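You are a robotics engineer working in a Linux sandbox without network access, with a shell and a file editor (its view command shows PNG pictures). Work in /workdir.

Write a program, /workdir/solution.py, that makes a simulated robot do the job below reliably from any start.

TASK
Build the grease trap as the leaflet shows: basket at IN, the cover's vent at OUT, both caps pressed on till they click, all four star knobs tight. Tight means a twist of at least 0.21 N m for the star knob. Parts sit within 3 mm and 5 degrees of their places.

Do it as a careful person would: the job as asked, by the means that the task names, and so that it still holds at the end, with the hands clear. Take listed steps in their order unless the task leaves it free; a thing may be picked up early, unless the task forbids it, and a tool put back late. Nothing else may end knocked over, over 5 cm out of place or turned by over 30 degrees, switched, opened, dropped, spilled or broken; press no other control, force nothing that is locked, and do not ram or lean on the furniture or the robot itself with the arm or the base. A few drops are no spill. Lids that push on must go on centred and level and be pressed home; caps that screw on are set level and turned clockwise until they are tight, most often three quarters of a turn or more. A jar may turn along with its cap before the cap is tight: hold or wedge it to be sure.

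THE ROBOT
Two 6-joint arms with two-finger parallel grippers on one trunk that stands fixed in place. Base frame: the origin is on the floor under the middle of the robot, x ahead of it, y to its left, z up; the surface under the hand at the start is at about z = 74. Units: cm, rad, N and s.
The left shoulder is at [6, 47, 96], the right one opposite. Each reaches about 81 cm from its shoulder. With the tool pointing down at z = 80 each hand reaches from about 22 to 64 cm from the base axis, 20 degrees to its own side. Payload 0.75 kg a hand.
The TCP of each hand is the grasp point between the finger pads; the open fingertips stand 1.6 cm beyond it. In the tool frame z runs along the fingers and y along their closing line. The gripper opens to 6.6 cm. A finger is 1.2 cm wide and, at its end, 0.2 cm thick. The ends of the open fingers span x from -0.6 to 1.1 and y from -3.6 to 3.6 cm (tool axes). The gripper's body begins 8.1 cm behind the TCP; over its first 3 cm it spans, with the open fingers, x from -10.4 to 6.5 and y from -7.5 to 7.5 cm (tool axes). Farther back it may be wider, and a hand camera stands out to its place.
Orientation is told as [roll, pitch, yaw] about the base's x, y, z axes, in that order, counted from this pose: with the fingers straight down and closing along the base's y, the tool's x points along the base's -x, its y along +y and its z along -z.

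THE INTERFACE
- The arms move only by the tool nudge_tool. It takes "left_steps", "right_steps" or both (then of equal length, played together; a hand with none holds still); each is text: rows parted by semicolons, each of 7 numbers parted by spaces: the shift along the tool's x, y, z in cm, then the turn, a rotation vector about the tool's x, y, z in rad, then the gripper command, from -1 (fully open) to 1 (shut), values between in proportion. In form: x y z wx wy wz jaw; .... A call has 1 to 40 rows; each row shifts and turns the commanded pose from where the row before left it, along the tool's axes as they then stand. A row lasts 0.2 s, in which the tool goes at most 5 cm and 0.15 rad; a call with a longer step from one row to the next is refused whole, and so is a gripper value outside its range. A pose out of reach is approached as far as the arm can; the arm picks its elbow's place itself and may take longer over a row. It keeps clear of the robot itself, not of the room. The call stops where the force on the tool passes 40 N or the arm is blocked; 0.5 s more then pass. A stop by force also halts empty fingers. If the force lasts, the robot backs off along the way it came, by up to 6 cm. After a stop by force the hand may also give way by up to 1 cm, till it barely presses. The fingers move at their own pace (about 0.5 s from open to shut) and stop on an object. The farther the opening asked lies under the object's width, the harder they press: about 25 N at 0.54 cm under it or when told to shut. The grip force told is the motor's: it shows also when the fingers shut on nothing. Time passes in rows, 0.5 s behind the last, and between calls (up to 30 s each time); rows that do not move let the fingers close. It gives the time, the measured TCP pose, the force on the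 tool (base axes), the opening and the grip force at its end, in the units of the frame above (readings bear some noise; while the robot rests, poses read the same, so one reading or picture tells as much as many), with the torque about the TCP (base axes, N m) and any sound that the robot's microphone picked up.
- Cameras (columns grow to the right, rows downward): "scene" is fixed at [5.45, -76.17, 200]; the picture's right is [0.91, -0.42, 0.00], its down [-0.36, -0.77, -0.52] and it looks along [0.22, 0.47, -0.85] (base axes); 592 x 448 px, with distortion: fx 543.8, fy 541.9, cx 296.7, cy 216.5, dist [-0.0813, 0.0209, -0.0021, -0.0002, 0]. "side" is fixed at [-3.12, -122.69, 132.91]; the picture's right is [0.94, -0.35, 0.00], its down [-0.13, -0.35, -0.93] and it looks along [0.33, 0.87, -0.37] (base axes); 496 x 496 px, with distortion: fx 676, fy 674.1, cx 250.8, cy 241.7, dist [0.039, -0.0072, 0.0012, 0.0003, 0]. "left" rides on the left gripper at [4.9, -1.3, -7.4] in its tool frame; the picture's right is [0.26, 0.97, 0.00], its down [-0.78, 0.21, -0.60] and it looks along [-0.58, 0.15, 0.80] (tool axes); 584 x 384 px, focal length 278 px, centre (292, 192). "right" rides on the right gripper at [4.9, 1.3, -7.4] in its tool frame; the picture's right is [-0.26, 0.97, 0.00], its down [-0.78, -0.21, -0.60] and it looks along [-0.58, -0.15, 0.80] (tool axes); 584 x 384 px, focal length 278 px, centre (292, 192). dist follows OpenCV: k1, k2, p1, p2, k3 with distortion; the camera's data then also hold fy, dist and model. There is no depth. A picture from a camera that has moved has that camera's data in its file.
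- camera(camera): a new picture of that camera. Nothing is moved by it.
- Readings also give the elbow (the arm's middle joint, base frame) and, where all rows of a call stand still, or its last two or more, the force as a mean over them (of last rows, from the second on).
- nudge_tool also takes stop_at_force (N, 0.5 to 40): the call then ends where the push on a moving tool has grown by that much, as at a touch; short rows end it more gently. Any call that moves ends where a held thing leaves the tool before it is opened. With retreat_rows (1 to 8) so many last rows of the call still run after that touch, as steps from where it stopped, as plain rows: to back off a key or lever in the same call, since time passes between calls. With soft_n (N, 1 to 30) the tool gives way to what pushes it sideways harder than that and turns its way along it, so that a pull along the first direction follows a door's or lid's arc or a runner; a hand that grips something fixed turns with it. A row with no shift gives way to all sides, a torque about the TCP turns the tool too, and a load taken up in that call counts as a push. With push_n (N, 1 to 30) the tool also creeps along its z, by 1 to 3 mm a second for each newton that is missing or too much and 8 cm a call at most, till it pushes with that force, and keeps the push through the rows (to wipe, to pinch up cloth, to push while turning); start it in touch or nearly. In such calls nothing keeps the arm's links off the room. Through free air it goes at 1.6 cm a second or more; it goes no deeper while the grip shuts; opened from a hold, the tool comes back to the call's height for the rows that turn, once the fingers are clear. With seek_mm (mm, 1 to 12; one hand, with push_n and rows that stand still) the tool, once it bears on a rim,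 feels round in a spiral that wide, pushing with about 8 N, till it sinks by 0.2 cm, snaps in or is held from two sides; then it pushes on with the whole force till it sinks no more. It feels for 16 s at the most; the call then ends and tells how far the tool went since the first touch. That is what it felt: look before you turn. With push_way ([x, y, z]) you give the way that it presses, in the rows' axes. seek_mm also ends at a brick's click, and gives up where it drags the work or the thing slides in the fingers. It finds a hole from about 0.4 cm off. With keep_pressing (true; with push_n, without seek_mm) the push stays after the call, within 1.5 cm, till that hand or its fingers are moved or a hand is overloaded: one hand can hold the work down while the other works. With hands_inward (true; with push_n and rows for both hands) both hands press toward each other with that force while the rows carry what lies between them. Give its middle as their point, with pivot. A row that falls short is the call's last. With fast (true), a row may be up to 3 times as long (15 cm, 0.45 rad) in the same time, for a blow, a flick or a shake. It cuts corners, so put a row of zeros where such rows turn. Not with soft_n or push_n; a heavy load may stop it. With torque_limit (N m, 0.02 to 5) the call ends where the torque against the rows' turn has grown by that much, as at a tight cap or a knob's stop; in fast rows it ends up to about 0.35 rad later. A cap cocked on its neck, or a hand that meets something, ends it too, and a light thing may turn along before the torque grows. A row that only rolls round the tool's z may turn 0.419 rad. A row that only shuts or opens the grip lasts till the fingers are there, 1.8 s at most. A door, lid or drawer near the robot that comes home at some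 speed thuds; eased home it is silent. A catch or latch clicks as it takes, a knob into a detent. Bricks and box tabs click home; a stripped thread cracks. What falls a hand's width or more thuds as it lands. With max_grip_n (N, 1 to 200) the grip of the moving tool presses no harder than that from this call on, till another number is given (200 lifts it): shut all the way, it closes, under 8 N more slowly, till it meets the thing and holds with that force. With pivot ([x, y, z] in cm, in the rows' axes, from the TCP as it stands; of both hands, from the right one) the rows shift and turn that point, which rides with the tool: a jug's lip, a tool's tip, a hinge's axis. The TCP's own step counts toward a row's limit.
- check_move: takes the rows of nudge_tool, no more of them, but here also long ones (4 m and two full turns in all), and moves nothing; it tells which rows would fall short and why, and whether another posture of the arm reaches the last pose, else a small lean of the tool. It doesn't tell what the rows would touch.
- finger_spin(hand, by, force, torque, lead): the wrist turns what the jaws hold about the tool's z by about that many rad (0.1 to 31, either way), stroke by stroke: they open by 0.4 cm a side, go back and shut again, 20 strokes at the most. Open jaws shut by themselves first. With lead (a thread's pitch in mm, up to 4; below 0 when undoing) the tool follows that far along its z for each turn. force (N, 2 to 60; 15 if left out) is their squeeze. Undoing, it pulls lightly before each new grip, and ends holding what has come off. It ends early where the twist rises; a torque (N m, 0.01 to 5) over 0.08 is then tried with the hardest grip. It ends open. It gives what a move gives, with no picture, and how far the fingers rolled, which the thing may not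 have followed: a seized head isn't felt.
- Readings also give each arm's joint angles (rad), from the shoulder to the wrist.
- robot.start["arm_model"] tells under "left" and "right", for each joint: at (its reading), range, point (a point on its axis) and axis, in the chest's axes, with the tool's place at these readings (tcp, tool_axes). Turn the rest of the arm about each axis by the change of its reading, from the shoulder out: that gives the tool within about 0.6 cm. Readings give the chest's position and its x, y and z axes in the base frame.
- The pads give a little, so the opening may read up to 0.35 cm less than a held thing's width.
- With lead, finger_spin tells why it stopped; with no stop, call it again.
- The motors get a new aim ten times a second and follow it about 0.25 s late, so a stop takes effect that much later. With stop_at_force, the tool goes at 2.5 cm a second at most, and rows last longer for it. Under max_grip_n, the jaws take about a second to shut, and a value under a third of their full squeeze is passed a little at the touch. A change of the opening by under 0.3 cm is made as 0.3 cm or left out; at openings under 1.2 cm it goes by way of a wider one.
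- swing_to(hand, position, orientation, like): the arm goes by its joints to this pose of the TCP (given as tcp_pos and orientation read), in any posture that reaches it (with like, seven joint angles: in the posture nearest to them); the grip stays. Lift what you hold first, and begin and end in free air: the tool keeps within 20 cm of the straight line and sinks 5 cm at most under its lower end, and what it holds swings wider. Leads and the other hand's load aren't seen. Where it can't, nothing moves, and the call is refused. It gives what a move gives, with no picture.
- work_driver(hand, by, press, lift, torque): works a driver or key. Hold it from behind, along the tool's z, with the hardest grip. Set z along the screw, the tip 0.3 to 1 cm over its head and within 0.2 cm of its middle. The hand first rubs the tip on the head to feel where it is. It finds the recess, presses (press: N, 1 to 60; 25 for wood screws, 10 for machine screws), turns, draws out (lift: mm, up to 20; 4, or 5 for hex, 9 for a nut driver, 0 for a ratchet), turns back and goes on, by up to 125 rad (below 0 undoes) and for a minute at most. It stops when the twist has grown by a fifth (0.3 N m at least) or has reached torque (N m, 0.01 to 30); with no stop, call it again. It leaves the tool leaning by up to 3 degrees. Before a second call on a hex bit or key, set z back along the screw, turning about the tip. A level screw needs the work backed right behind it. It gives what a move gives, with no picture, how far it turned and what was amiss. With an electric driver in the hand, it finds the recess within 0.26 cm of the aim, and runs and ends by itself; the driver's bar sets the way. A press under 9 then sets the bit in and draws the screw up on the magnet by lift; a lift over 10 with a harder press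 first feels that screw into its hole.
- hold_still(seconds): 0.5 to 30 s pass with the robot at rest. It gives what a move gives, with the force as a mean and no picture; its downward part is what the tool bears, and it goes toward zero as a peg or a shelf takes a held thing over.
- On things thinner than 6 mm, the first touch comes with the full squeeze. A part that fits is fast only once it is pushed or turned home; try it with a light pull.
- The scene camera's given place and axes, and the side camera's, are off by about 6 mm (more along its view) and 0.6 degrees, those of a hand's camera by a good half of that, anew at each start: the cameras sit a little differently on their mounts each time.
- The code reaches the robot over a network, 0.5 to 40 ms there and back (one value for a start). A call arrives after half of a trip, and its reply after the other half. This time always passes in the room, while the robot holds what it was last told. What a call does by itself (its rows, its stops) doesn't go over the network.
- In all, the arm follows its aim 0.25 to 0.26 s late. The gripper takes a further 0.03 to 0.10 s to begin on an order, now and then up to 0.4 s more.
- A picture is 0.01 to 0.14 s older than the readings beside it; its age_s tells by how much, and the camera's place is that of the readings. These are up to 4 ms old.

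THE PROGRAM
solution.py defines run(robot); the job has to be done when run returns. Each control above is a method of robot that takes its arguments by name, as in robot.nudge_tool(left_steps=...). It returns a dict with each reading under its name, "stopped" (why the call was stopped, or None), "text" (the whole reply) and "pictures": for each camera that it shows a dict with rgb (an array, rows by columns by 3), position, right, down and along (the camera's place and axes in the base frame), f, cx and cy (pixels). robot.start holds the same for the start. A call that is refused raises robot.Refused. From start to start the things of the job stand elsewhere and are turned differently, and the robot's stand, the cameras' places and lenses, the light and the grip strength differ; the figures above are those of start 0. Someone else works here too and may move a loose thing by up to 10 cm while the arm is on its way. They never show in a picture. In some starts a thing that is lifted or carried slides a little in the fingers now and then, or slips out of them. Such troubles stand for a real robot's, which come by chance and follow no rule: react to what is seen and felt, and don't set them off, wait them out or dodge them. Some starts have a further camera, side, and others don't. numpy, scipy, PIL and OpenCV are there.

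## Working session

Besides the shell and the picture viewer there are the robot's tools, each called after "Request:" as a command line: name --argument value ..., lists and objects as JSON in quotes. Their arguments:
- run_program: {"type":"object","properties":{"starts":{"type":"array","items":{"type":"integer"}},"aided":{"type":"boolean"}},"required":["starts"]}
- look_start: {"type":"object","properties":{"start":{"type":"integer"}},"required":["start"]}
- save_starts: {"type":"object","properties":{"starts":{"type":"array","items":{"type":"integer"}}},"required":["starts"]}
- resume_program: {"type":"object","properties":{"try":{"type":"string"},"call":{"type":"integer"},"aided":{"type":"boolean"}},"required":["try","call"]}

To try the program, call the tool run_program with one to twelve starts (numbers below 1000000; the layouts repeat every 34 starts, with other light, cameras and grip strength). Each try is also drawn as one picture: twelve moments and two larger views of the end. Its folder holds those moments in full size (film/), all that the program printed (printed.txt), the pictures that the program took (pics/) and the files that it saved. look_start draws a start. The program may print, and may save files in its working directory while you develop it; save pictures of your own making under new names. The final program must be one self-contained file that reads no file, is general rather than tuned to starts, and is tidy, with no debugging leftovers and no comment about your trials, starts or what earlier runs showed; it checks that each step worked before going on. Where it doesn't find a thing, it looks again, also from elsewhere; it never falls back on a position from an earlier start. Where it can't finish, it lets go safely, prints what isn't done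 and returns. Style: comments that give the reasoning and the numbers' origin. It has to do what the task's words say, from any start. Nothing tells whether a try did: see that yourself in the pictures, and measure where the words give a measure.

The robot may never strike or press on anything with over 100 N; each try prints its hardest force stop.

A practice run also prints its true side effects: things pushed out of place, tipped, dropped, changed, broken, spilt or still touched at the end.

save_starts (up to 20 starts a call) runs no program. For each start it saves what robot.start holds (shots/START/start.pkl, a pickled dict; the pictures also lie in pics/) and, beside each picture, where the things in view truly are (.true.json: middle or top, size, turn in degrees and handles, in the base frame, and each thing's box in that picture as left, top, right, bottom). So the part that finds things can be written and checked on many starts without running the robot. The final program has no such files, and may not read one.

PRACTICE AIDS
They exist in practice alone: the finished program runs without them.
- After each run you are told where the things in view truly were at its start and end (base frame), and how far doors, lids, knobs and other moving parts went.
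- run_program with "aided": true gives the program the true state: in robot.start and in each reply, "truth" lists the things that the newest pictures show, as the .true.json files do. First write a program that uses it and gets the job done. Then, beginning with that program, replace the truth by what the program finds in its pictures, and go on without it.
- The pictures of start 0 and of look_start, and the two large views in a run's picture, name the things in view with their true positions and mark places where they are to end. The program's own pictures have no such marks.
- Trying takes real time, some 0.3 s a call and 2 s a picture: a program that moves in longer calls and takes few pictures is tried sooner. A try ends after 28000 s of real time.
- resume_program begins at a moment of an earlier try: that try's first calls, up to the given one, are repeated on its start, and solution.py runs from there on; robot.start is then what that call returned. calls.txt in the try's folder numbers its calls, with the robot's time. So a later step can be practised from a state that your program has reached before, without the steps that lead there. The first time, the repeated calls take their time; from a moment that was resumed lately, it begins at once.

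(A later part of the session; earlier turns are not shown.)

View /workdir/tmp/m0.png

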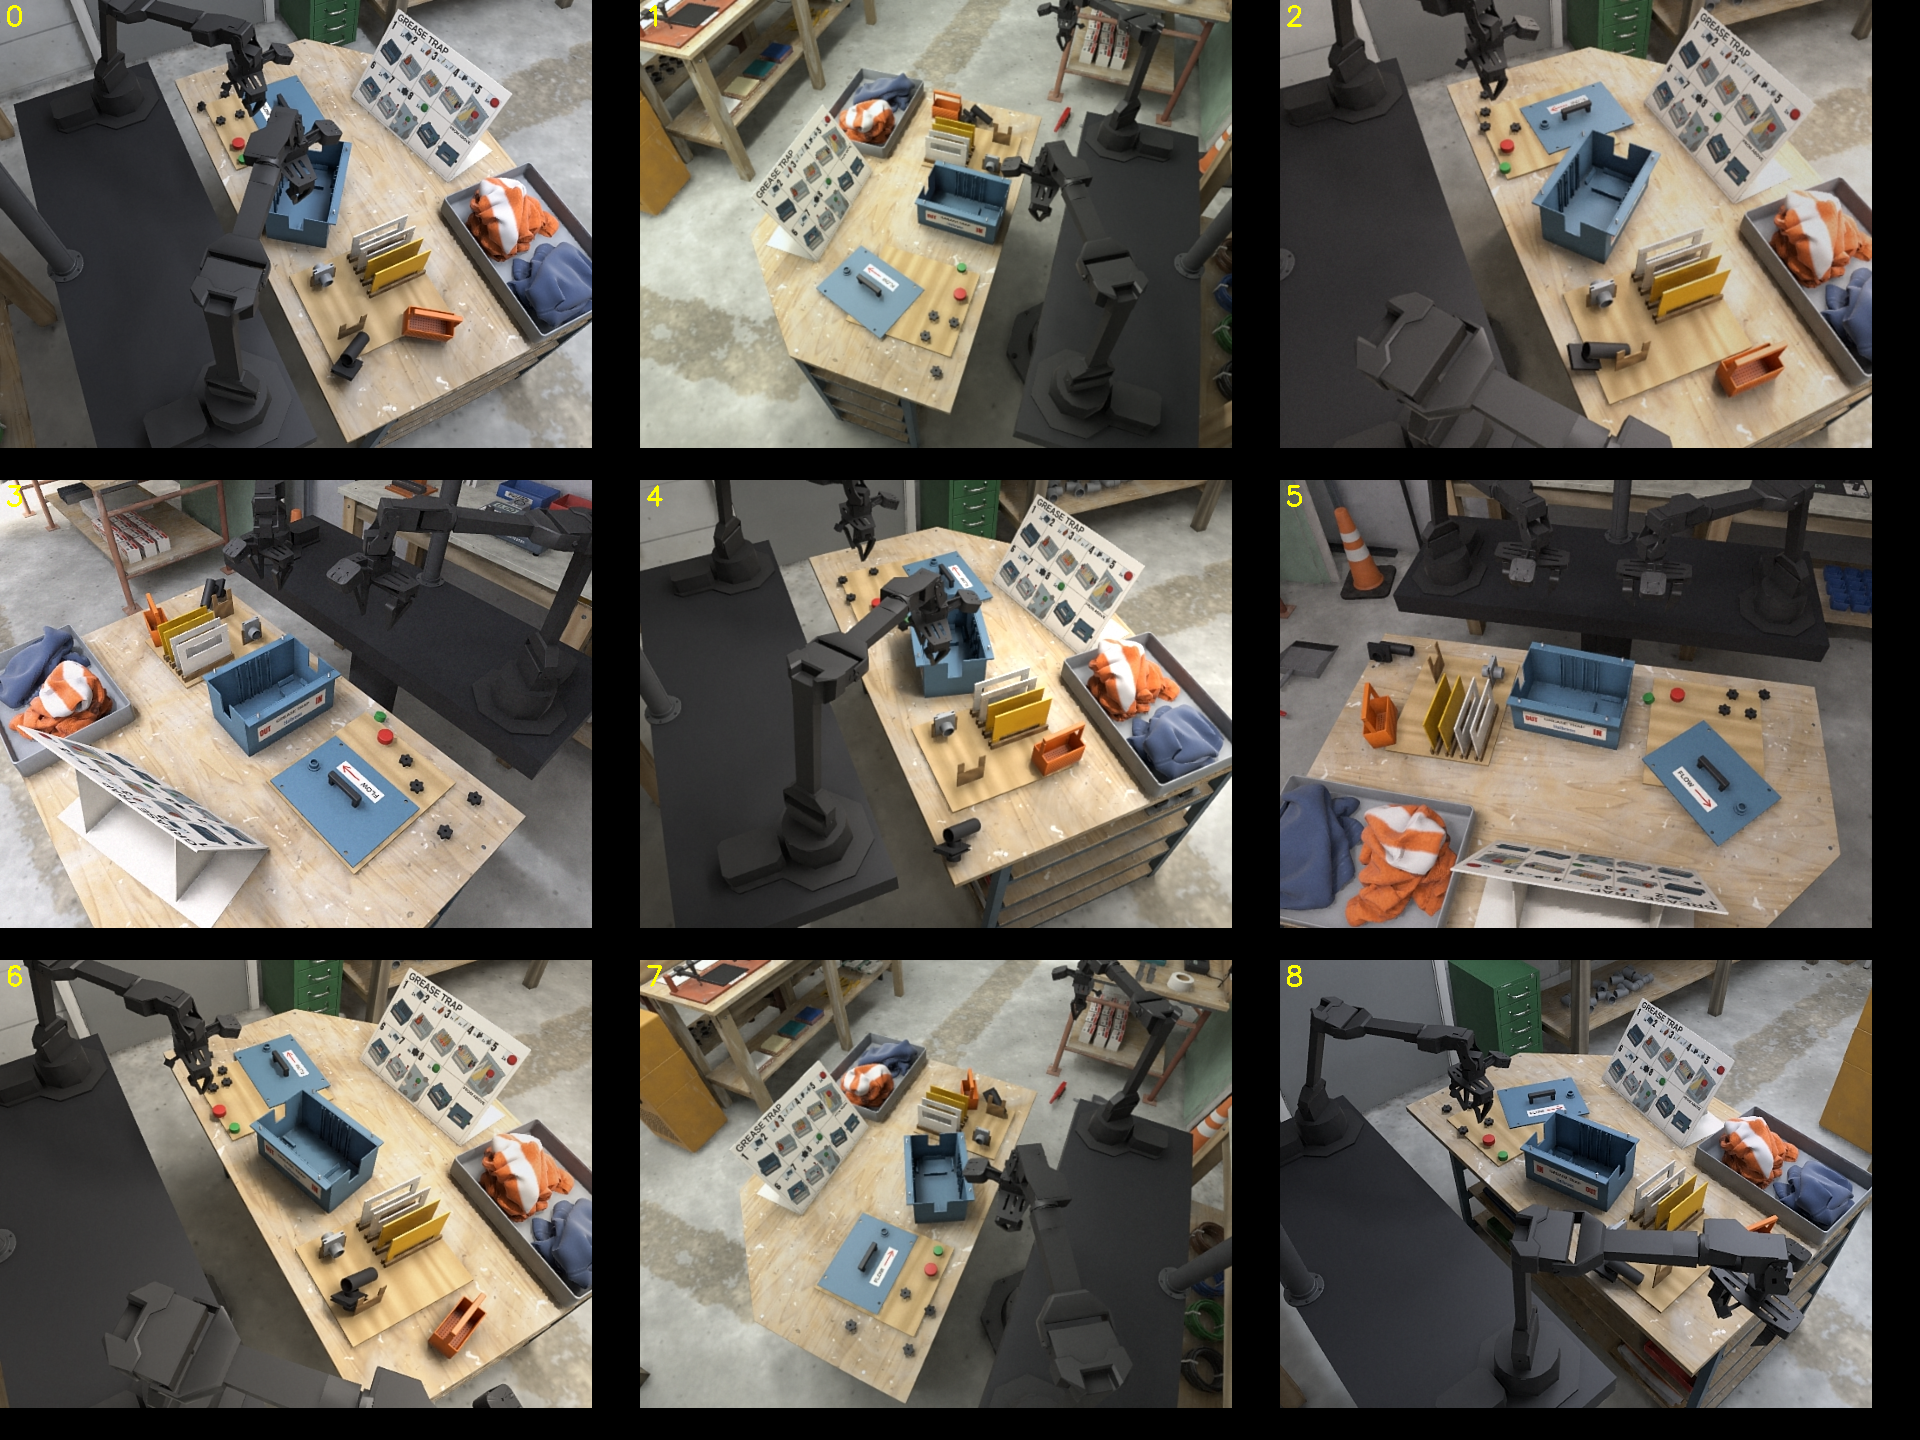

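View /workdir/tmp/m1.png

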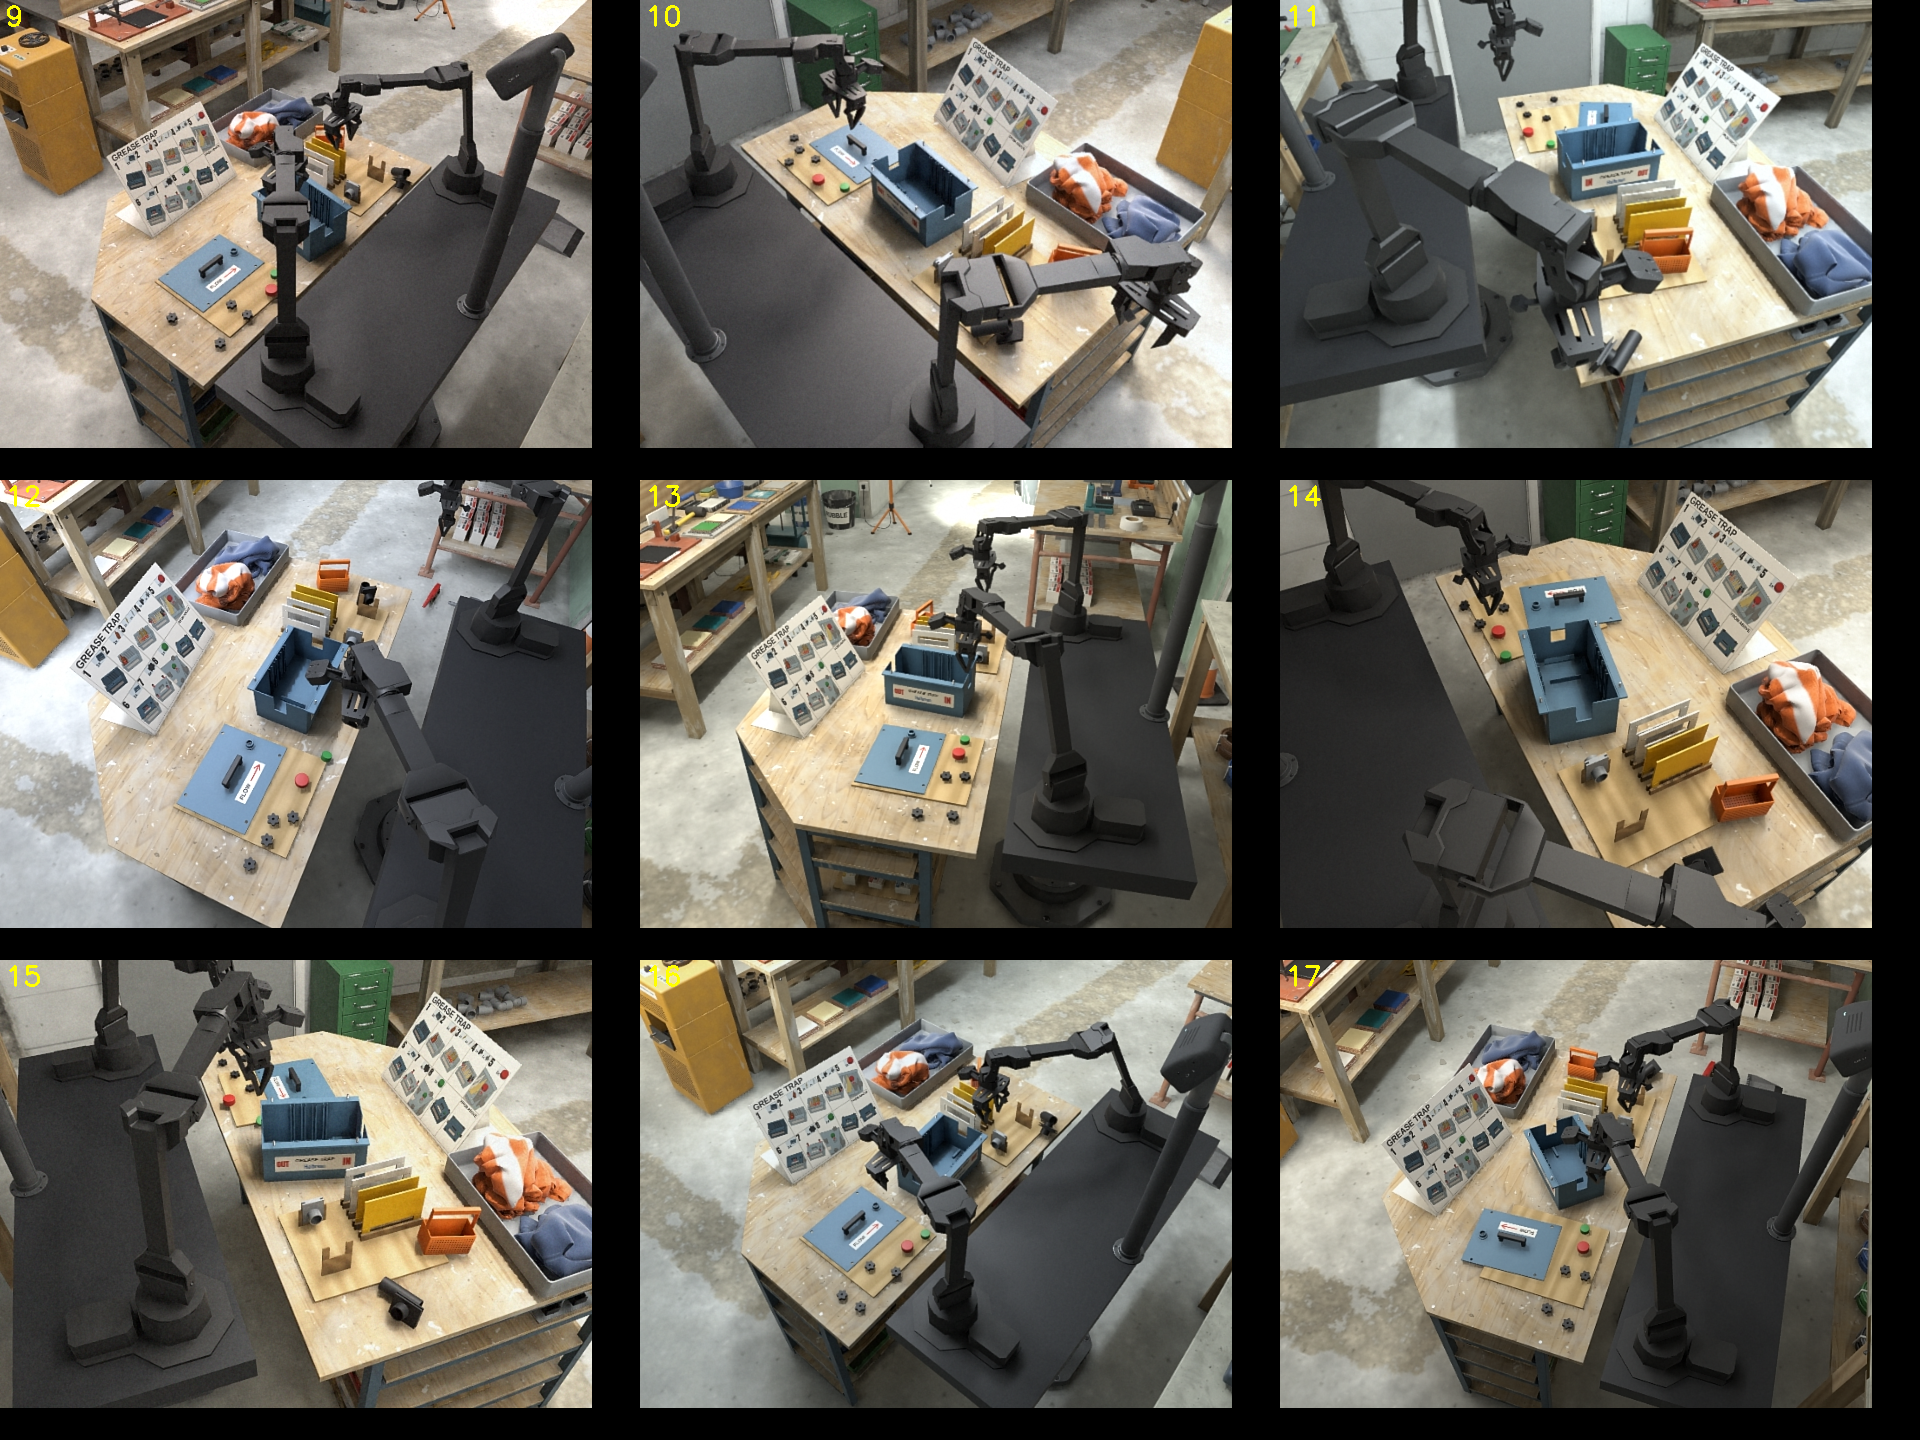

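```bash
cd /workdir; cat > tmp/tab.py <<'E'
import pickle, json, glob, collections
T={}
for s in range(36):
    th={}
    for f in glob.glob(f'shots/{s}/pics/*.true.json'):
        for t in json.load(open(f))['things']:
            th[(t['name'],tuple(t['centre']))]=t
    T[s]=list(th.values())
names=sorted({t['name'] for s in T for t in T[s]})
print(names)
for n in ['grease trap tank','strainer basket','outlet tee','inlet pipe','grease trap cover']:
    print(n)
    for s in T:
        for t in T[s]:
            if t['name']==n: print('  ',s,t['centre'],t['yaw'],t['tilt'],t['foot_top_z'], t['size'] if s<2 else '', {k:v for k,v in t.items() if k not in('name','centre','yaw','tilt','foot_top_z','size','box')} or '')
pickle.dump(T,open('tmp/T.pkl','wb'))
E
python3 tmp/tab.py
```

```text
['grease trap cover', 'grease trap tank', 'inlet pipe', 'lid board', 'outlet tee', 'rodding cap', 'scum plate', 'star knob', 'strainer basket', 'trap parts board', 'vent cap', 'weir plate']
grease trap tank
   0 [42.5, -2.2, 81.2] -126.0 0 [74.0, 88.4] [26.0, 19.8, 14.4] 
   1 [49.9, -3.4, 81.2] -1.0 0 [74.0, 88.4] [26.0, 19.8, 14.4] 
   2 [51.0, -6.9, 81.2] -140.0 0 [74.0, 88.4]  
   3 [46.6, 5.6, 81.2] -2.0 0 [74.0, 88.4]  
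   4 [53.2, -2.8, 81.2] -105.0 0 [74.0, 88.4]  
   5 [43.5, -3.8, 81.2] -95.0 0 [74.0, 88.4]  
   6 [54.8, -6.7, 81.2] 106.0 0 [74.0, 88.4]  
   7 [52.9, -7.0, 81.2] 119.0 0 [74.0, 88.4]  
   8 [55.3, -7.4, 81.2] -72.0 0 [74.0, 88.4]  
   9 [40.9, -3.3, 81.2] 170.0 0 [74.0, 88.4]  
   10 [48.5, 7.3, 81.2] 86.0 0 [74.0, 88.4]  
   11 [59.1, -7.9, 81.2] 1.0 0 [74.0, 88.4]  
   12 [55.1, -7.7, 81.2] -92.0 0 [74.0, 88.4]  
   13 [48.4, -7.4, 81.2] -5.0 0 [74.0, 88.4]  
   14 [45.8, -1.7, 81.2] -102.0 0 [74.0, 88.4]  
   15 [49.1, -3.8, 81.2] 165.0 0 [74.0, 88.4]  
   16 [44.8, 5.1, 81.2] -86.0 0 [74.0, 88.4]  
   17 [49.5, -6.6, 81.2] -48.0 0 [74.0, 88.4]  
   18 [43.2, 2.7, 81.2] 113.0 0 [74.0, 88.4]  
   19 [49.7, -3.6, 81.2] -1.0 0 [74.0, 88.4]  
   20 [52.5, -4.2, 81.2] 25.0 0 [74.0, 88.4]  
   21 [52.8, -0.4, 81.2] 176.0 0 [74.0, 88.4]  
   22 [48.2, -8.2, 81.2] 25.0 0 [74.0, 88.4]  
   23 [49.2, -8.7, 81.2] 21.0 0 [74.0, 88.4]  
   24 [41.6, -8.0, 81.2] 169.0 0 [74.0, 88.4]  
   25 [47.8, 9.1, 81.2] 87.0 0 [74.0, 88.4]  
   26 [49.2, -0.5, 81.2] 13.0 0 [74.0, 88.4]  
   27 [57.8, 2.7, 81.2] 111.0 0 [74.0, 88.4]  
   28 [46.0, -9.1, 81.2] 82.0 0 [74.0, 88.4]  
   29 [43.8, -2.3, 81.2] 100.0 0 [74.0, 88.4]  
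   30 [53.0, -2.4, 81.2] -27.0 0 [74.0, 88.4]  
   31 [54.2, -5.2, 81.2] -86.0 0 [74.0, 88.4]  
   32 [42.0, -7.7, 81.2] -27.0 0 [74.0, 88.4]  
   33 [43.0, 1.2, 81.2] 32.0 0 [74.0, 88.4]  
   34 [42.5, -2.2, 81.2] -126.0 0 [74.0, 88.4]  
   35 [49.9, -3.4, 81.2] -1.0 0 [74.0, 88.4]  
strainer basket
   0 [53.1, -48.1, 80.6] -124.0 8 [74.0, 87.2] [5.8, 11.0, 11.8] 
   1 [70.7, -50.3, 79.9] -91.0 0 [74.0, 85.8] [5.8, 11.0, 11.8] 
   2 [61.3, -56.2, 79.9] 88.0 0 [74.0, 85.8]  
   3 [54.1, -40.9, 80.7] 166.0 0 [74.8, 86.6]  
   4 [64.2, -44.1, 80.7] 94.0 0 [74.8, 86.6]  
   5 [56.3, -49.6, 80.4] -69.0 7 [74.0, 86.8]  
   6 [59.7, -59.2, 79.9] 108.0 0 [74.0, 85.8]  
   7 [58.1, -49.9, 80.7] -154.0 0 [74.8, 86.6]  
   8 [69.3, -55.6, 80.3] -105.0 6 [74.0, 86.7]  
   9 [59.3, -44.6, 80.7] -51.0 0 [74.8, 86.6]  
   10 [60.6, -37.9, 80.6] 37.0 7 [74.0, 87.2]  
   11 [60.8, -45.1, 80.7] 79.0 0 [74.8, 86.6]  
   12 [62.5, -56.8, 80.3] -60.0 5 [74.0, 86.6]  
   13 [59.8, -48.5, 80.7] 162.0 0 [74.8, 86.6]  
   14 [64.7, -45.3, 80.7] -107.0 0 [74.8, 86.6]  
   15 [67.5, -42.2, 80.6] -102.0 7 [74.0, 87.1]  
   16 [59.9, -35.8, 80.7] -142.0 0 [74.8, 86.6]  
   17 [59.6, -56.9, 79.9] 89.0 0 [74.0, 85.8]  
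   18 [62.0, -38.9, 80.6] -134.0 7 [74.0, 87.2]  
   19 [70.8, -43.4, 80.7] -169.0 0 [74.8, 86.6]  
   20 [61.2, -52.0, 79.9] -85.0 0 [74.0, 85.8]  
   21 [68.0, -45.7, 80.4] 140.0 12 [74.0, 86.8]  
   22 [55.3, -56.9, 80.3] -122.0 5 [74.0, 86.6]  
   23 [57.2, -51.7, 80.7] -74.0 0 [74.8, 86.6]  
   24 [48.6, -54.1, 80.4] -80.0 9 [74.0, 86.9]  
   25 [51.1, -38.7, 80.5] -131.0 7 [74.0, 87.1]  
   26 [58.7, -41.0, 80.7] -153.0 0 [74.8, 86.6]  
   27 [60.3, -39.5, 80.7] 71.0 0 [74.8, 86.6]  
   28 [56.8, -47.1, 80.7] -139.0 0 [74.8, 86.6]  
   29 [57.4, -48.1, 80.6] -120.0 8 [74.0, 87.2]  
   30 [60.2, -42.4, 80.7] 114.0 0 [74.8, 86.6]  
   31 [72.5, -42.8, 80.5] 149.0 6 [74.0, 86.9]  
   32 [49.0, -47.7, 80.7] -98.0 0 [74.8, 86.6]  
   33 [49.7, -41.7, 80.7] 127.0 0 [74.8, 86.6]  
   34 [53.1, -48.0, 80.6] -124.0 8 [74.0, 87.2]  
   35 [70.7, -50.3, 79.9] -91.0 0 [74.0, 85.8]  
outlet tee
   0 [33.2, -47.0, 77.1] -124.0 61 [70.7, 83.6] [7.5, 5.2, 11.2] 
   1 [58.5, -50.6, 76.8] 45.0 58 [70.0, 83.7] [7.5, 5.2, 11.2] 
   2 [35.3, -41.5, 77.1] 168.0 60 [71.1, 83.2]  
   3 [31.2, -46.7, 76.8] 169.0 58 [70.0, 83.7]  
   4 [33.4, -55.2, 76.8] -114.0 58 [70.0, 83.7]  
   5 [32.7, -57.1, 76.3] -2.0 90 [72.6, 80.0]  
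   6 [45.4, -42.2, 77.6] -122.0 58 [70.8, 84.5]  
   7 [47.5, -51.3, 77.1] -51.0 60 [70.8, 83.5]  
   8 [39.0, -39.0, 77.1] 118.0 60 [71.1, 83.2]  
   9 [28.2, -45.4, 76.8] 100.0 58 [70.0, 83.7]  
   10 [32.9, -37.9, 77.1] -50.0 60 [71.1, 83.2]  
   11 [42.0, -64.0, 76.3] 132.0 90 [72.6, 80.0]  
   12 [48.1, -49.7, 80.3] 126.0 5 [74.4, 86.3]  
   13 [49.9, -49.7, 77.7] 13.0 54 [71.4, 84.0]  
   14 [46.9, -53.1, 76.8] 33.0 58 [70.0, 83.7]  
   15 [50.0, -53.6, 76.3] -151.0 90 [72.6, 80.0]  
   16 [28.8, -35.4, 76.8] 92.0 58 [70.0, 83.7]  
   17 [35.7, -62.4, 76.8] -89.0 58 [70.0, 83.7]  
   18 [35.4, -30.5, 77.7] -4.0 54 [71.4, 84.0]  
   19 [47.6, -35.6, 77.6] 139.0 58 [70.8, 84.5]  
   20 [40.7, -50.4, 76.8] 143.0 58 [70.0, 83.7]  
   21 [52.0, -39.6, 77.7] 12.0 54 [71.4, 84.0]  
   22 [29.5, -42.1, 77.1] -167.0 61 [70.7, 83.6]  
   23 [51.9, -62.0, 76.3] -148.0 90 [72.6, 80.0]  
   24 [39.0, -38.5, 77.1] -99.0 90 [73.4, 80.8]  
   25 [35.2, -24.1, 77.7] 132.0 54 [71.4, 84.0]  
   26 [33.6, -32.1, 80.4] -119.0 1 [74.7, 86.1]  
   27 [40.5, -36.9, 77.1] 152.0 60 [71.1, 83.2]  
   28 [40.1, -52.6, 77.1] -41.0 60 [71.1, 83.2]  
   29 [33.3, -55.6, 76.3] -15.0 90 [72.6, 80.0]  
   30 [41.0, -32.9, 77.7] 90.0 54 [71.4, 84.0]  
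   31 [45.1, -55.0, 76.3] -42.0 90 [72.6, 80.0]  
   32 [36.1, -50.7, 77.7] -25.0 54 [71.4, 84.0]  
   33 [33.8, -44.0, 77.1] -113.0 60 [71.1, 83.2]  
   34 [33.2, -47.0, 77.1] -124.0 61 [70.7, 83.6]  
   35 [58.5, -50.6, 76.8] 45.0 58 [70.0, 83.7]  
inlet pipe
   0 [36.0, -25.9, 79.2] -90.0 0 [76.0, 82.4] [5.2, 5.2, 6.4] 
   1 [46.0, -25.9, 79.2] -90.0 0 [76.0, 82.4] [5.2, 5.2, 6.4] 
   2 [41.5, -30.0, 79.2] -92.0 0 [76.0, 82.4]  
   3 [34.5, -20.4, 79.2] -91.0 0 [76.0, 82.4]  
   4 [42.2, -26.4, 79.2] -90.0 0 [76.0, 82.4]  
   5 [37.1, -25.9, 79.2] -90.0 0 [76.0, 82.4]  
   6 [46.0, -30.9, 79.2] -90.0 0 [76.0, 82.4]  
   7 [46.0, -30.9, 79.2] -90.0 0 [76.0, 82.4]  
   8 [45.9, -31.9, 79.2] -88.0 0 [76.0, 82.4]  
   9 [36.0, -25.9, 79.2] -90.0 0 [76.0, 82.4]  
   10 [36.0, -15.9, 79.2] -90.0 0 [76.0, 82.4]  
   11 [45.8, -29.6, 79.2] -94.0 0 [76.0, 82.4]  
   12 [46.0, -30.9, 79.2] -90.0 0 [76.0, 82.4]  
   13 [35.6, -30.3, 79.2] -91.0 0 [76.0, 82.4]  
   14 [40.6, -25.3, 79.2] -91.0 0 [76.0, 82.4]  
   15 [41.0, -25.9, 79.2] -90.0 0 [76.0, 82.4]  
   16 [36.0, -15.9, 79.2] -90.0 0 [76.0, 82.4]  
   17 [36.0, -30.9, 79.2] -90.0 0 [76.0, 82.4]  
   18 [36.0, -20.9, 79.2] -90.0 0 [76.0, 82.4]  
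   19 [45.3, -27.5, 79.2] -85.0 0 [76.0, 82.4]  
   20 [41.0, -25.9, 79.2] -90.0 0 [76.0, 82.4]  
   21 [39.2, -25.9, 79.2] -89.0 0 [76.0, 82.4]  
   22 [36.0, -30.9, 79.2] -90.0 0 [76.0, 82.4]  
   23 [41.0, -30.9, 79.2] -90.0 0 [76.0, 82.4]  
   24 [36.0, -30.9, 79.2] -90.0 0 [76.0, 82.4]  
   25 [36.0, -15.9, 79.2] -90.0 0 [76.0, 82.4]  
   26 [34.6, -20.6, 79.2] -92.0 0 [76.0, 82.4]  
   27 [47.5, -20.0, 79.2] -94.0 0 [76.0, 82.4]  
   28 [36.0, -30.9, 79.2] -90.0 0 [76.0, 82.4]  
   29 [41.0, -25.9, 79.2] -90.0 0 [76.0, 82.4]  
   30 [46.0, -25.9, 79.2] -90.0 0 [76.0, 82.4]  
   31 [44.8, -25.8, 79.2] -89.0 0 [76.0, 82.4]  
   32 [36.0, -30.9, 79.2] -90.0 0 [76.0, 82.4]  
   33 [36.0, -20.9, 79.2] -90.0 0 [76.0, 82.4]  
   34 [36.0, -25.9, 79.2] -90.0 0 [76.0, 82.4]  
   35 [46.0, -25.9, 79.2] -90.0 0 [76.0, 82.4]  
grease trap cover
   0 [50.5, 30.0, 76.8] -90.0 0 [74.8, 78.9] [26.0, 19.8, 4.1] 
   1 [67.8, 32.8, 76.8] -19.0 0 [74.8, 78.9] [26.0, 19.8, 4.1] 
   2 [59.1, 25.2, 76.8] -176.0 0 [74.8, 78.9]  
   3 [50.5, 35.0, 76.8] -90.0 0 [74.8, 78.9]  
   4 [66.4, 28.2, 76.8] 92.0 0 [74.8, 78.9]  
   5 [57.2, 30.6, 76.8] 44.0 0 [74.8, 78.9]  
   6 [62.9, 28.8, 76.8] 89.0 0 [74.8, 78.9]  
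   7 [60.5, 25.0, 76.8] -90.0 0 [74.8, 78.9]  
   8 [68.2, 25.3, 76.8] -24.0 0 [74.8, 78.9]  
   9 [50.1, 29.0, 76.8] -92.0 0 [74.8, 78.9]  
   10 [50.5, 40.0, 76.8] -90.0 0 [74.8, 78.9]  
   11 [69.6, 23.9, 76.8] -108.0 0 [74.8, 78.9]  
   12 [60.5, 25.0, 76.8] -90.0 0 [74.8, 78.9]  
   13 [49.9, 24.6, 76.8] -92.0 0 [74.8, 78.9]  
   14 [60.3, 28.8, 76.8] 166.0 0 [74.8, 78.9]  
   15 [55.4, 28.9, 76.8] -92.0 0 [74.8, 78.9]  
   16 [50.5, 40.0, 76.8] -90.0 0 [74.8, 78.9]  
   17 [56.0, 25.2, 76.8] 3.0 0 [74.8, 78.9]  
   18 [57.7, 35.3, 76.8] 168.0 0 [74.8, 78.9]  
   19 [69.8, 32.7, 76.8] 171.0 0 [74.8, 78.9]  
   20 [53.2, 31.3, 76.8] -87.0 0 [74.8, 78.9]  
   21 [60.0, 30.1, 76.8] -64.0 0 [74.8, 78.9]  
   22 [54.3, 24.4, 76.8] 60.0 0 [74.8, 78.9]  
   23 [55.5, 25.0, 76.8] -90.0 0 [74.8, 78.9]  
   24 [50.5, 25.0, 76.8] -90.0 0 [74.8, 78.9]  
   25 [50.5, 40.0, 76.8] -90.0 0 [74.8, 78.9]  
   26 [52.2, 39.1, 76.8] -88.0 0 [74.8, 78.9]  
   27 [65.0, 36.0, 76.8] 1.0 0 [74.8, 78.9]  
   28 [50.5, 25.0, 76.8] -90.0 0 [74.8, 78.9]  
   29 [55.5, 30.0, 76.8] -90.0 0 [74.8, 78.9]  
   30 [59.7, 29.4, 76.8] -90.0 0 [74.8, 78.9]  
   31 [69.0, 27.9, 76.8] 107.0 0 [74.8, 78.9]  
   32 [50.5, 25.0, 76.8] -90.0 0 [74.8, 78.9]  
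   33 [50.5, 35.0, 76.8] -90.0 0 [74.8, 78.9]  
   34 [50.5, 30.0, 76.8] -90.0 0 [74.8, 78.9]  
   35 [67.8, 32.8, 76.8] -19.0 0 [74.8, 78.9]  
```

```bash
cd /workdir; cat > tmp/tab2.py <<'E'
import pickle
T=pickle.load(open('tmp/T.pkl','rb'))
for s in range(34):
    st=pickle.load(open(f'shots/{s}/start.pkl','rb'))
    print(s, 'L',st['left_tcp_pos'],'R',st['right_tcp_pos'], st['left_orientation'], st['right_orientation'])
    for n in ['lid board','trap parts board','weir plate','scum plate','star knob','rodding cap','vent cap']:
        print('   ',n, [(t['centre'],t['yaw'],t['tilt']) if n in('star knob','lid board','trap parts board') else (t['centre'],t['tilt']) for t in T[s] if t['name']==n])
print([t for s in T for t in T[s] if t['name']=='trap parts board'][0])
E
python3 tmp/tab2.py | tr -d ' ' | awk 'NR<=64 || /starknob/ || /^\{/'
```

```text
0L[33.44,11.65,104.6]R[30.96,-17.09,108.26][0.017,0.014,-0.004][-0.018,0.013,0.003]
lidboard[([45.0,30.0,74.4],-90.0,0)]
trappartsboard[]
weirplate[([52.5,-23.4,80.9],0),([52.5,-27.0,80.9],0)]
scumplate[([52.5,-30.6,80.9],0),([52.5,-34.2,80.9],0)]
starknob[([36.5,44.9,74.9],75.0,12),([28.2,43.0,75.1],156.0,41),([37.5,34.4,75.6],180.0,0),([31.3,34.4,75.6],180.0,0)]
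roddingcap[([32.8,23.4,75.9],0)]
ventcap[([32.1,17.9,75.6],0)]
1L[26.21,12.49,107.13]R[32.41,-71.83,103.09][0.018,0.01,-0.003][0.017,0.021,-0.002]
lidboard[]
trappartsboard[]
weirplate[([62.5,-23.4,80.9],0),([62.5,-27.0,80.9],0)]
scumplate[([62.5,-30.6,80.9],0),([62.5,-34.2,80.9],0)]
starknob[([47.0,41.7,75.6],179.0,0),([41.0,50.0,74.8],-42.0,0),([46.8,35.1,75.6],179.0,0),([40.6,35.3,75.6],179.0,0)]
roddingcap[([41.6,26.3,75.9],0)]
ventcap[([43.9,17.1,75.6],0)]
2L[33.4,11.71,104.59]R[29.6,-74.48,102.07][0.017,0.014,-0.003][0.021,0.019,-0.004]
lidboard[([49.9,25.1,74.4],-89.0,0)]
trappartsboard[]
weirplate[([58.0,-28.0,80.9],0),([57.9,-31.6,80.9],0)]
scumplate[([57.8,-35.2,80.9],0),([57.7,-38.8,80.9],0)]
starknob[([38.3,44.0,74.8],15.0,0),([36.0,36.0,75.6],-179.0,0),([41.8,26.8,75.6],91.0,0),([34.3,30.4,75.6],-53.0,0)]
roddingcap[([37.4,20.5,75.9],0)]
ventcap[([34.6,14.0,75.6],0)]
3L[34.33,23.96,108.09]R[33.42,-11.17,99.5][0.014,0.016,-0.002][-0.018,0.014,0.005]
lidboard[]
trappartsboard[([43.3,-28.5,79.1],-91.0,0)]
weirplate[([51.0,-18.2,80.9],0),([50.9,-21.8,80.9],0)]
scumplate[([50.9,-25.4,80.9],0),([50.8,-29.0,80.9],0)]
starknob[([40.9,54.9,74.8],-102.0,0),([29.6,54.2,74.8],144.0,0),([37.3,44.2,75.6],-73.0,0),([33.8,38.1,75.6],24.0,0)]
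roddingcap[([32.5,30.5,75.9],0)]
ventcap[([28.1,24.9,75.3],22)]
4L[37.45,18.65,101.75]R[41.11,-21.09,99.54][0.016,0.016,-0.002][-0.012,0.017,0.002]
lidboard[]
trappartsboard[([51.2,-34.4,79.1],-90.0,0)]
weirplate[([58.7,-23.9,80.9],0),([58.7,-27.5,80.9],0)]
scumplate[([58.7,-31.1,80.9],0),([58.7,-34.7,80.9],0)]
starknob[([46.3,40.9,75.6],-14.0,0),([35.9,40.7,75.6],-27.0,0),([49.9,31.5,75.6],159.0,0),([35.7,31.4,75.6],-172.0,0)]
roddingcap[([42.2,24.9,75.9],0)]
ventcap[([48.9,15.9,75.3],25)]
5L[33.33,11.84,103.92]R[32.55,-13.73,104.63][0.019,0.014,-0.004][-0.014,0.014,0.006]
lidboard[([44.9,29.5,74.4],-91.0,0)]
trappartsboard[]
weirplate[([53.5,-23.3,80.9],0),([53.6,-26.9,80.9],0)]
scumplate[([53.6,-30.5,80.9],0),([53.6,-34.1,80.9],0)]
starknob[([37.5,40.5,75.6],179.0,0),([30.1,44.6,74.9],-119.0,11),([37.4,33.9,75.6],179.0,0),([32.0,36.1,75.6],93.0,0)]
roddingcap[([34.9,21.9,75.9],0)]
ventcap[([36.5,14.7,75.3],25)]
6L[33.48,11.24,99.54]R[30.16,-74.16,106.96][0.017,0.012,-0.005][0.021,0.019,-0.002]
lidboard[([54.7,24.7,74.4],-88.0,0)]
trappartsboard[]
weirplate[([62.5,-28.4,80.9],0),([62.5,-32.0,80.9],0)]
scumplate[([62.5,-35.6,80.9],0),([62.5,-39.2,80.9],0)]
starknob[([46.9,35.5,75.6],-178.0,0),([46.0,44.8,74.8],134.0,0),([46.1,30.4,75.6],-84.0,0),([41.7,30.2,75.6],-80.0,0)]
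roddingcap[([39.7,20.4,75.9],0)]
ventcap[([41.1,13.3,75.6],0)]
7L[26.8,11.04,107.26]R[29.98,-74.33,108.12][0.017,0.012,-0.004][0.019,0.019,-0.003]
lidboard[]
trappartsboard[]
weirplate[([62.5,-28.4,80.9],0),([62.5,-32.0,80.9],0)]
scumplate[([62.5,-35.6,80.9],0),([62.5,-39.2,80.9],0)]
starknob[([55.8,43.4,74.8],-128.0,0),([38.9,42.3,74.8],14.0,0),([46.2,29.6,75.6],-13.0,0),([38.1,30.9,74.9],126.0,11)]
roddingcap[([42.5,20.5,75.9],0)]
ventcap[([43.0,14.1,75.6],0)]
starknob[([49.1,38.5,75.6],-174.0,0),([43.0,42.8,74.8],147.0,0),([48.8,27.6,75.6],163.0,0),([40.6,29.6,75.6],-164.0,0)]
starknob[([46.2,49.2,74.8],98.0,0),([29.5,47.0,74.8],139.0,0),([35.9,35.5,75.6],-34.0,0),([29.8,35.5,75.6],-152.0,0)]
starknob[([36.2,51.6,75.6],88.0,0),([38.8,58.9,74.8],-1.0,0),([37.5,44.4,75.6],180.0,0),([30.5,48.8,75.6],-2.0,0)]
starknob[([55.1,44.5,74.8],61.0,0),([41.6,44.1,74.8],-75.0,0),([48.9,29.3,75.6],154.0,0),([42.6,33.8,75.6],-70.0,0)]
starknob[([44.9,37.1,75.6],174.0,0),([46.4,43.7,74.8],105.0,0),([45.6,31.9,75.6],174.0,0),([41.3,29.4,75.6],180.0,0)]
starknob[([40.7,44.9,74.8],-142.0,0),([31.7,43.9,74.8],118.0,0),([36.0,30.7,75.6],-173.0,0),([30.9,29.7,75.6],178.0,0)]
starknob[([42.5,41.0,75.6],180.0,0),([33.0,41.0,75.1],-90.0,34),([42.5,34.4,75.6],180.0,0),([34.2,31.1,75.6],-73.0,0)]
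starknob[([44.8,49.2,74.8],86.0,0),([37.4,49.1,74.8],-154.0,0),([41.7,30.9,75.6],126.0,0),([39.3,39.8,75.6],-90.0,0)]
starknob[([36.3,59.4,74.8],-79.0,0),([29.7,58.6,74.8],66.0,0),([36.6,47.5,75.6],176.0,0),([29.3,44.1,75.6],-38.0,0)]
starknob[([38.6,42.4,74.8],99.0,0),([31.5,45.0,74.8],-148.0,0),([37.5,29.4,75.6],180.0,0),([31.3,29.4,75.6],180.0,0)]
starknob[([37.5,46.0,75.6],180.0,0),([35.5,52.5,74.8],-59.0,0),([37.0,38.2,75.6],-34.0,0),([31.3,39.4,75.6],180.0,0)]
starknob[([53.8,48.6,74.8],-11.0,0),([47.5,47.5,74.8],97.0,0),([47.5,34.4,75.6],180.0,0),([41.3,34.4,75.6],180.0,0)]
starknob[([40.1,49.0,74.8],-88.0,0),([34.6,43.0,75.6],-44.0,0),([40.0,35.0,75.6],-177.0,0),([35.2,35.9,75.6],-118.0,0)]
starknob[([41.0,48.9,74.8],-81.0,0),([35.9,39.0,75.6],75.0,0),([42.5,34.4,75.6],180.0,0),([33.1,31.3,74.9],57.0,11)]
starknob[([36.8,35.5,75.6],179.0,0),([36.1,44.3,74.8],-63.0,0),([36.7,28.9,75.6],179.0,0),([31.2,27.0,75.6],-161.0,0)]
starknob[([42.0,38.5,75.6],-171.0,0),([34.5,37.9,75.6],-58.0,0),([42.5,29.4,75.6],180.0,0),([37.7,30.5,75.6],-133.0,0)]
starknob[([44.8,43.8,74.8],63.0,0),([31.3,36.0,75.6],180.0,0),([37.5,29.4,75.6],180.0,0),([29.1,28.1,75.6],-156.0,0)]
starknob[([36.7,58.2,74.8],-141.0,0),([28.8,56.9,74.8],-48.0,0),([37.5,44.4,75.6],180.0,0),([32.8,44.5,75.6],43.0,0)]
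starknob[([37.0,54.6,74.8],141.0,0),([30.0,54.2,74.8],-113.0,0),([37.9,40.9,75.6],-179.0,0),([31.7,40.8,75.6],-179.0,0)]
starknob[([39.8,54.6,74.8],146.0,0),([41.3,46.0,75.6],180.0,0),([47.5,39.4,75.6],180.0,0),([39.2,37.8,75.6],-37.0,0)]
starknob[([45.1,43.6,74.8],27.0,0),([31.9,37.9,75.6],-120.0,0),([37.5,29.4,75.6],-180.0,0),([31.3,29.4,75.6],-180.0,0)]
starknob[([45.3,48.9,74.8],-92.0,0),([36.8,49.1,74.8],45.0,0),([42.5,34.4,75.6],180.0,0),([33.3,32.8,75.2],-116.0,46)]
starknob[([48.9,49.9,74.8],101.0,0),([41.4,49.5,74.8],162.0,0),([46.7,33.8,75.6],-180.0,0),([41.9,37.2,75.6],-25.0,0)]
starknob[([48.3,47.0,74.8],42.0,0),([38.3,42.0,75.2],-96.0,42),([46.9,37.7,75.6],106.0,0),([40.1,36.4,75.6],50.0,0)]
starknob[([40.6,44.2,74.8],167.0,0),([30.0,40.0,75.1],-56.0,36),([36.4,27.0,75.6],40.0,0),([31.3,29.4,75.6],180.0,0)]
starknob[([36.4,48.3,75.6],-37.0,0),([31.3,46.0,75.6],-180.0,0),([36.9,37.6,75.6],-123.0,0),([31.3,39.4,75.6],-180.0,0)]
{'name':'trappartsboard','centre':[43.3,-28.5,79.1],'size':[26.0,32.0,10.3],'yaw':-91.0,'tilt':0,'foot_top_z':[74.0,84.3],'box':[0,121,7,138]}
```

Request:
look_start --start 12

```text
clock: 0.0
left_tcp_pos: [34.29, 8.28, 99.39]
left_orientation: [0.018, 0.014, -0.004]
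left_ft_force: [0.0, -0.3, -1.1]
left_torque: [0.0, -0.01, 0.0]
left_opening: 6.6
left_gripper_force: 0.1
left_joint angles: [0.939, 0.45, 0.0, 1.155, 0.002, 1.559, 0.934]
left_elbow: [16.91, 32.1, 120.41]
right_tcp_pos: [29.96, -74.08, 98.44]
right_orientation: [0.017, 0.019, -0.001]
right_ft_force: [-0.3, -0.1, -0.1]
right_torque: [0.0, 0.0, -0.04]
right_opening: 6.6
right_gripper_force: 0.0
right_joint angles: [-0.845, 0.054, 0.0, 1.759, -0.003, 1.354, -0.841]
right_elbow: [11.0, -52.7, 125.6]
chest position: [-0.01, 0.01, 96.01]
chest axes: [[1.0, -0.0004, 0.0], [0.0004, 1.0, 0.0], [0.0, 0.0, 1.0]]
pictures: runs/003_start12/pics/000_scene.png, runs/003_start12/pics/000_right.png, runs/003_start12/pics/000_left.png, runs/003_start12/pics/000_side.png
```

View /workdir/runs/003_start12/pics/000_scene.png

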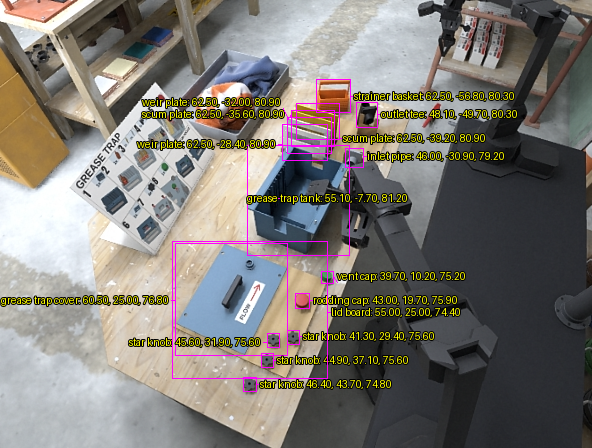

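View /workdir/runs/003_start12/pics/000_side.png

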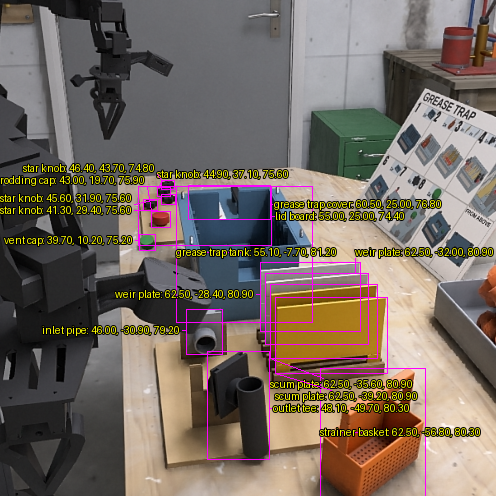

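```bash
cd /workdir; python3 -c "
import cv2,numpy as np
ims=[]
for s in range(12):
    im=cv2.imread(f'shots/{s}/pics/000_side.png'); cv2.putText(im,str(s),(5,25),0,0.9,(0,255,255),2); ims.append(im)
cv2.imwrite('tmp/a.png',np.vstack([np.hstack(ims[i*4:i*4+4]) for i in range(3)]))
"
```

```text
(no output)
```

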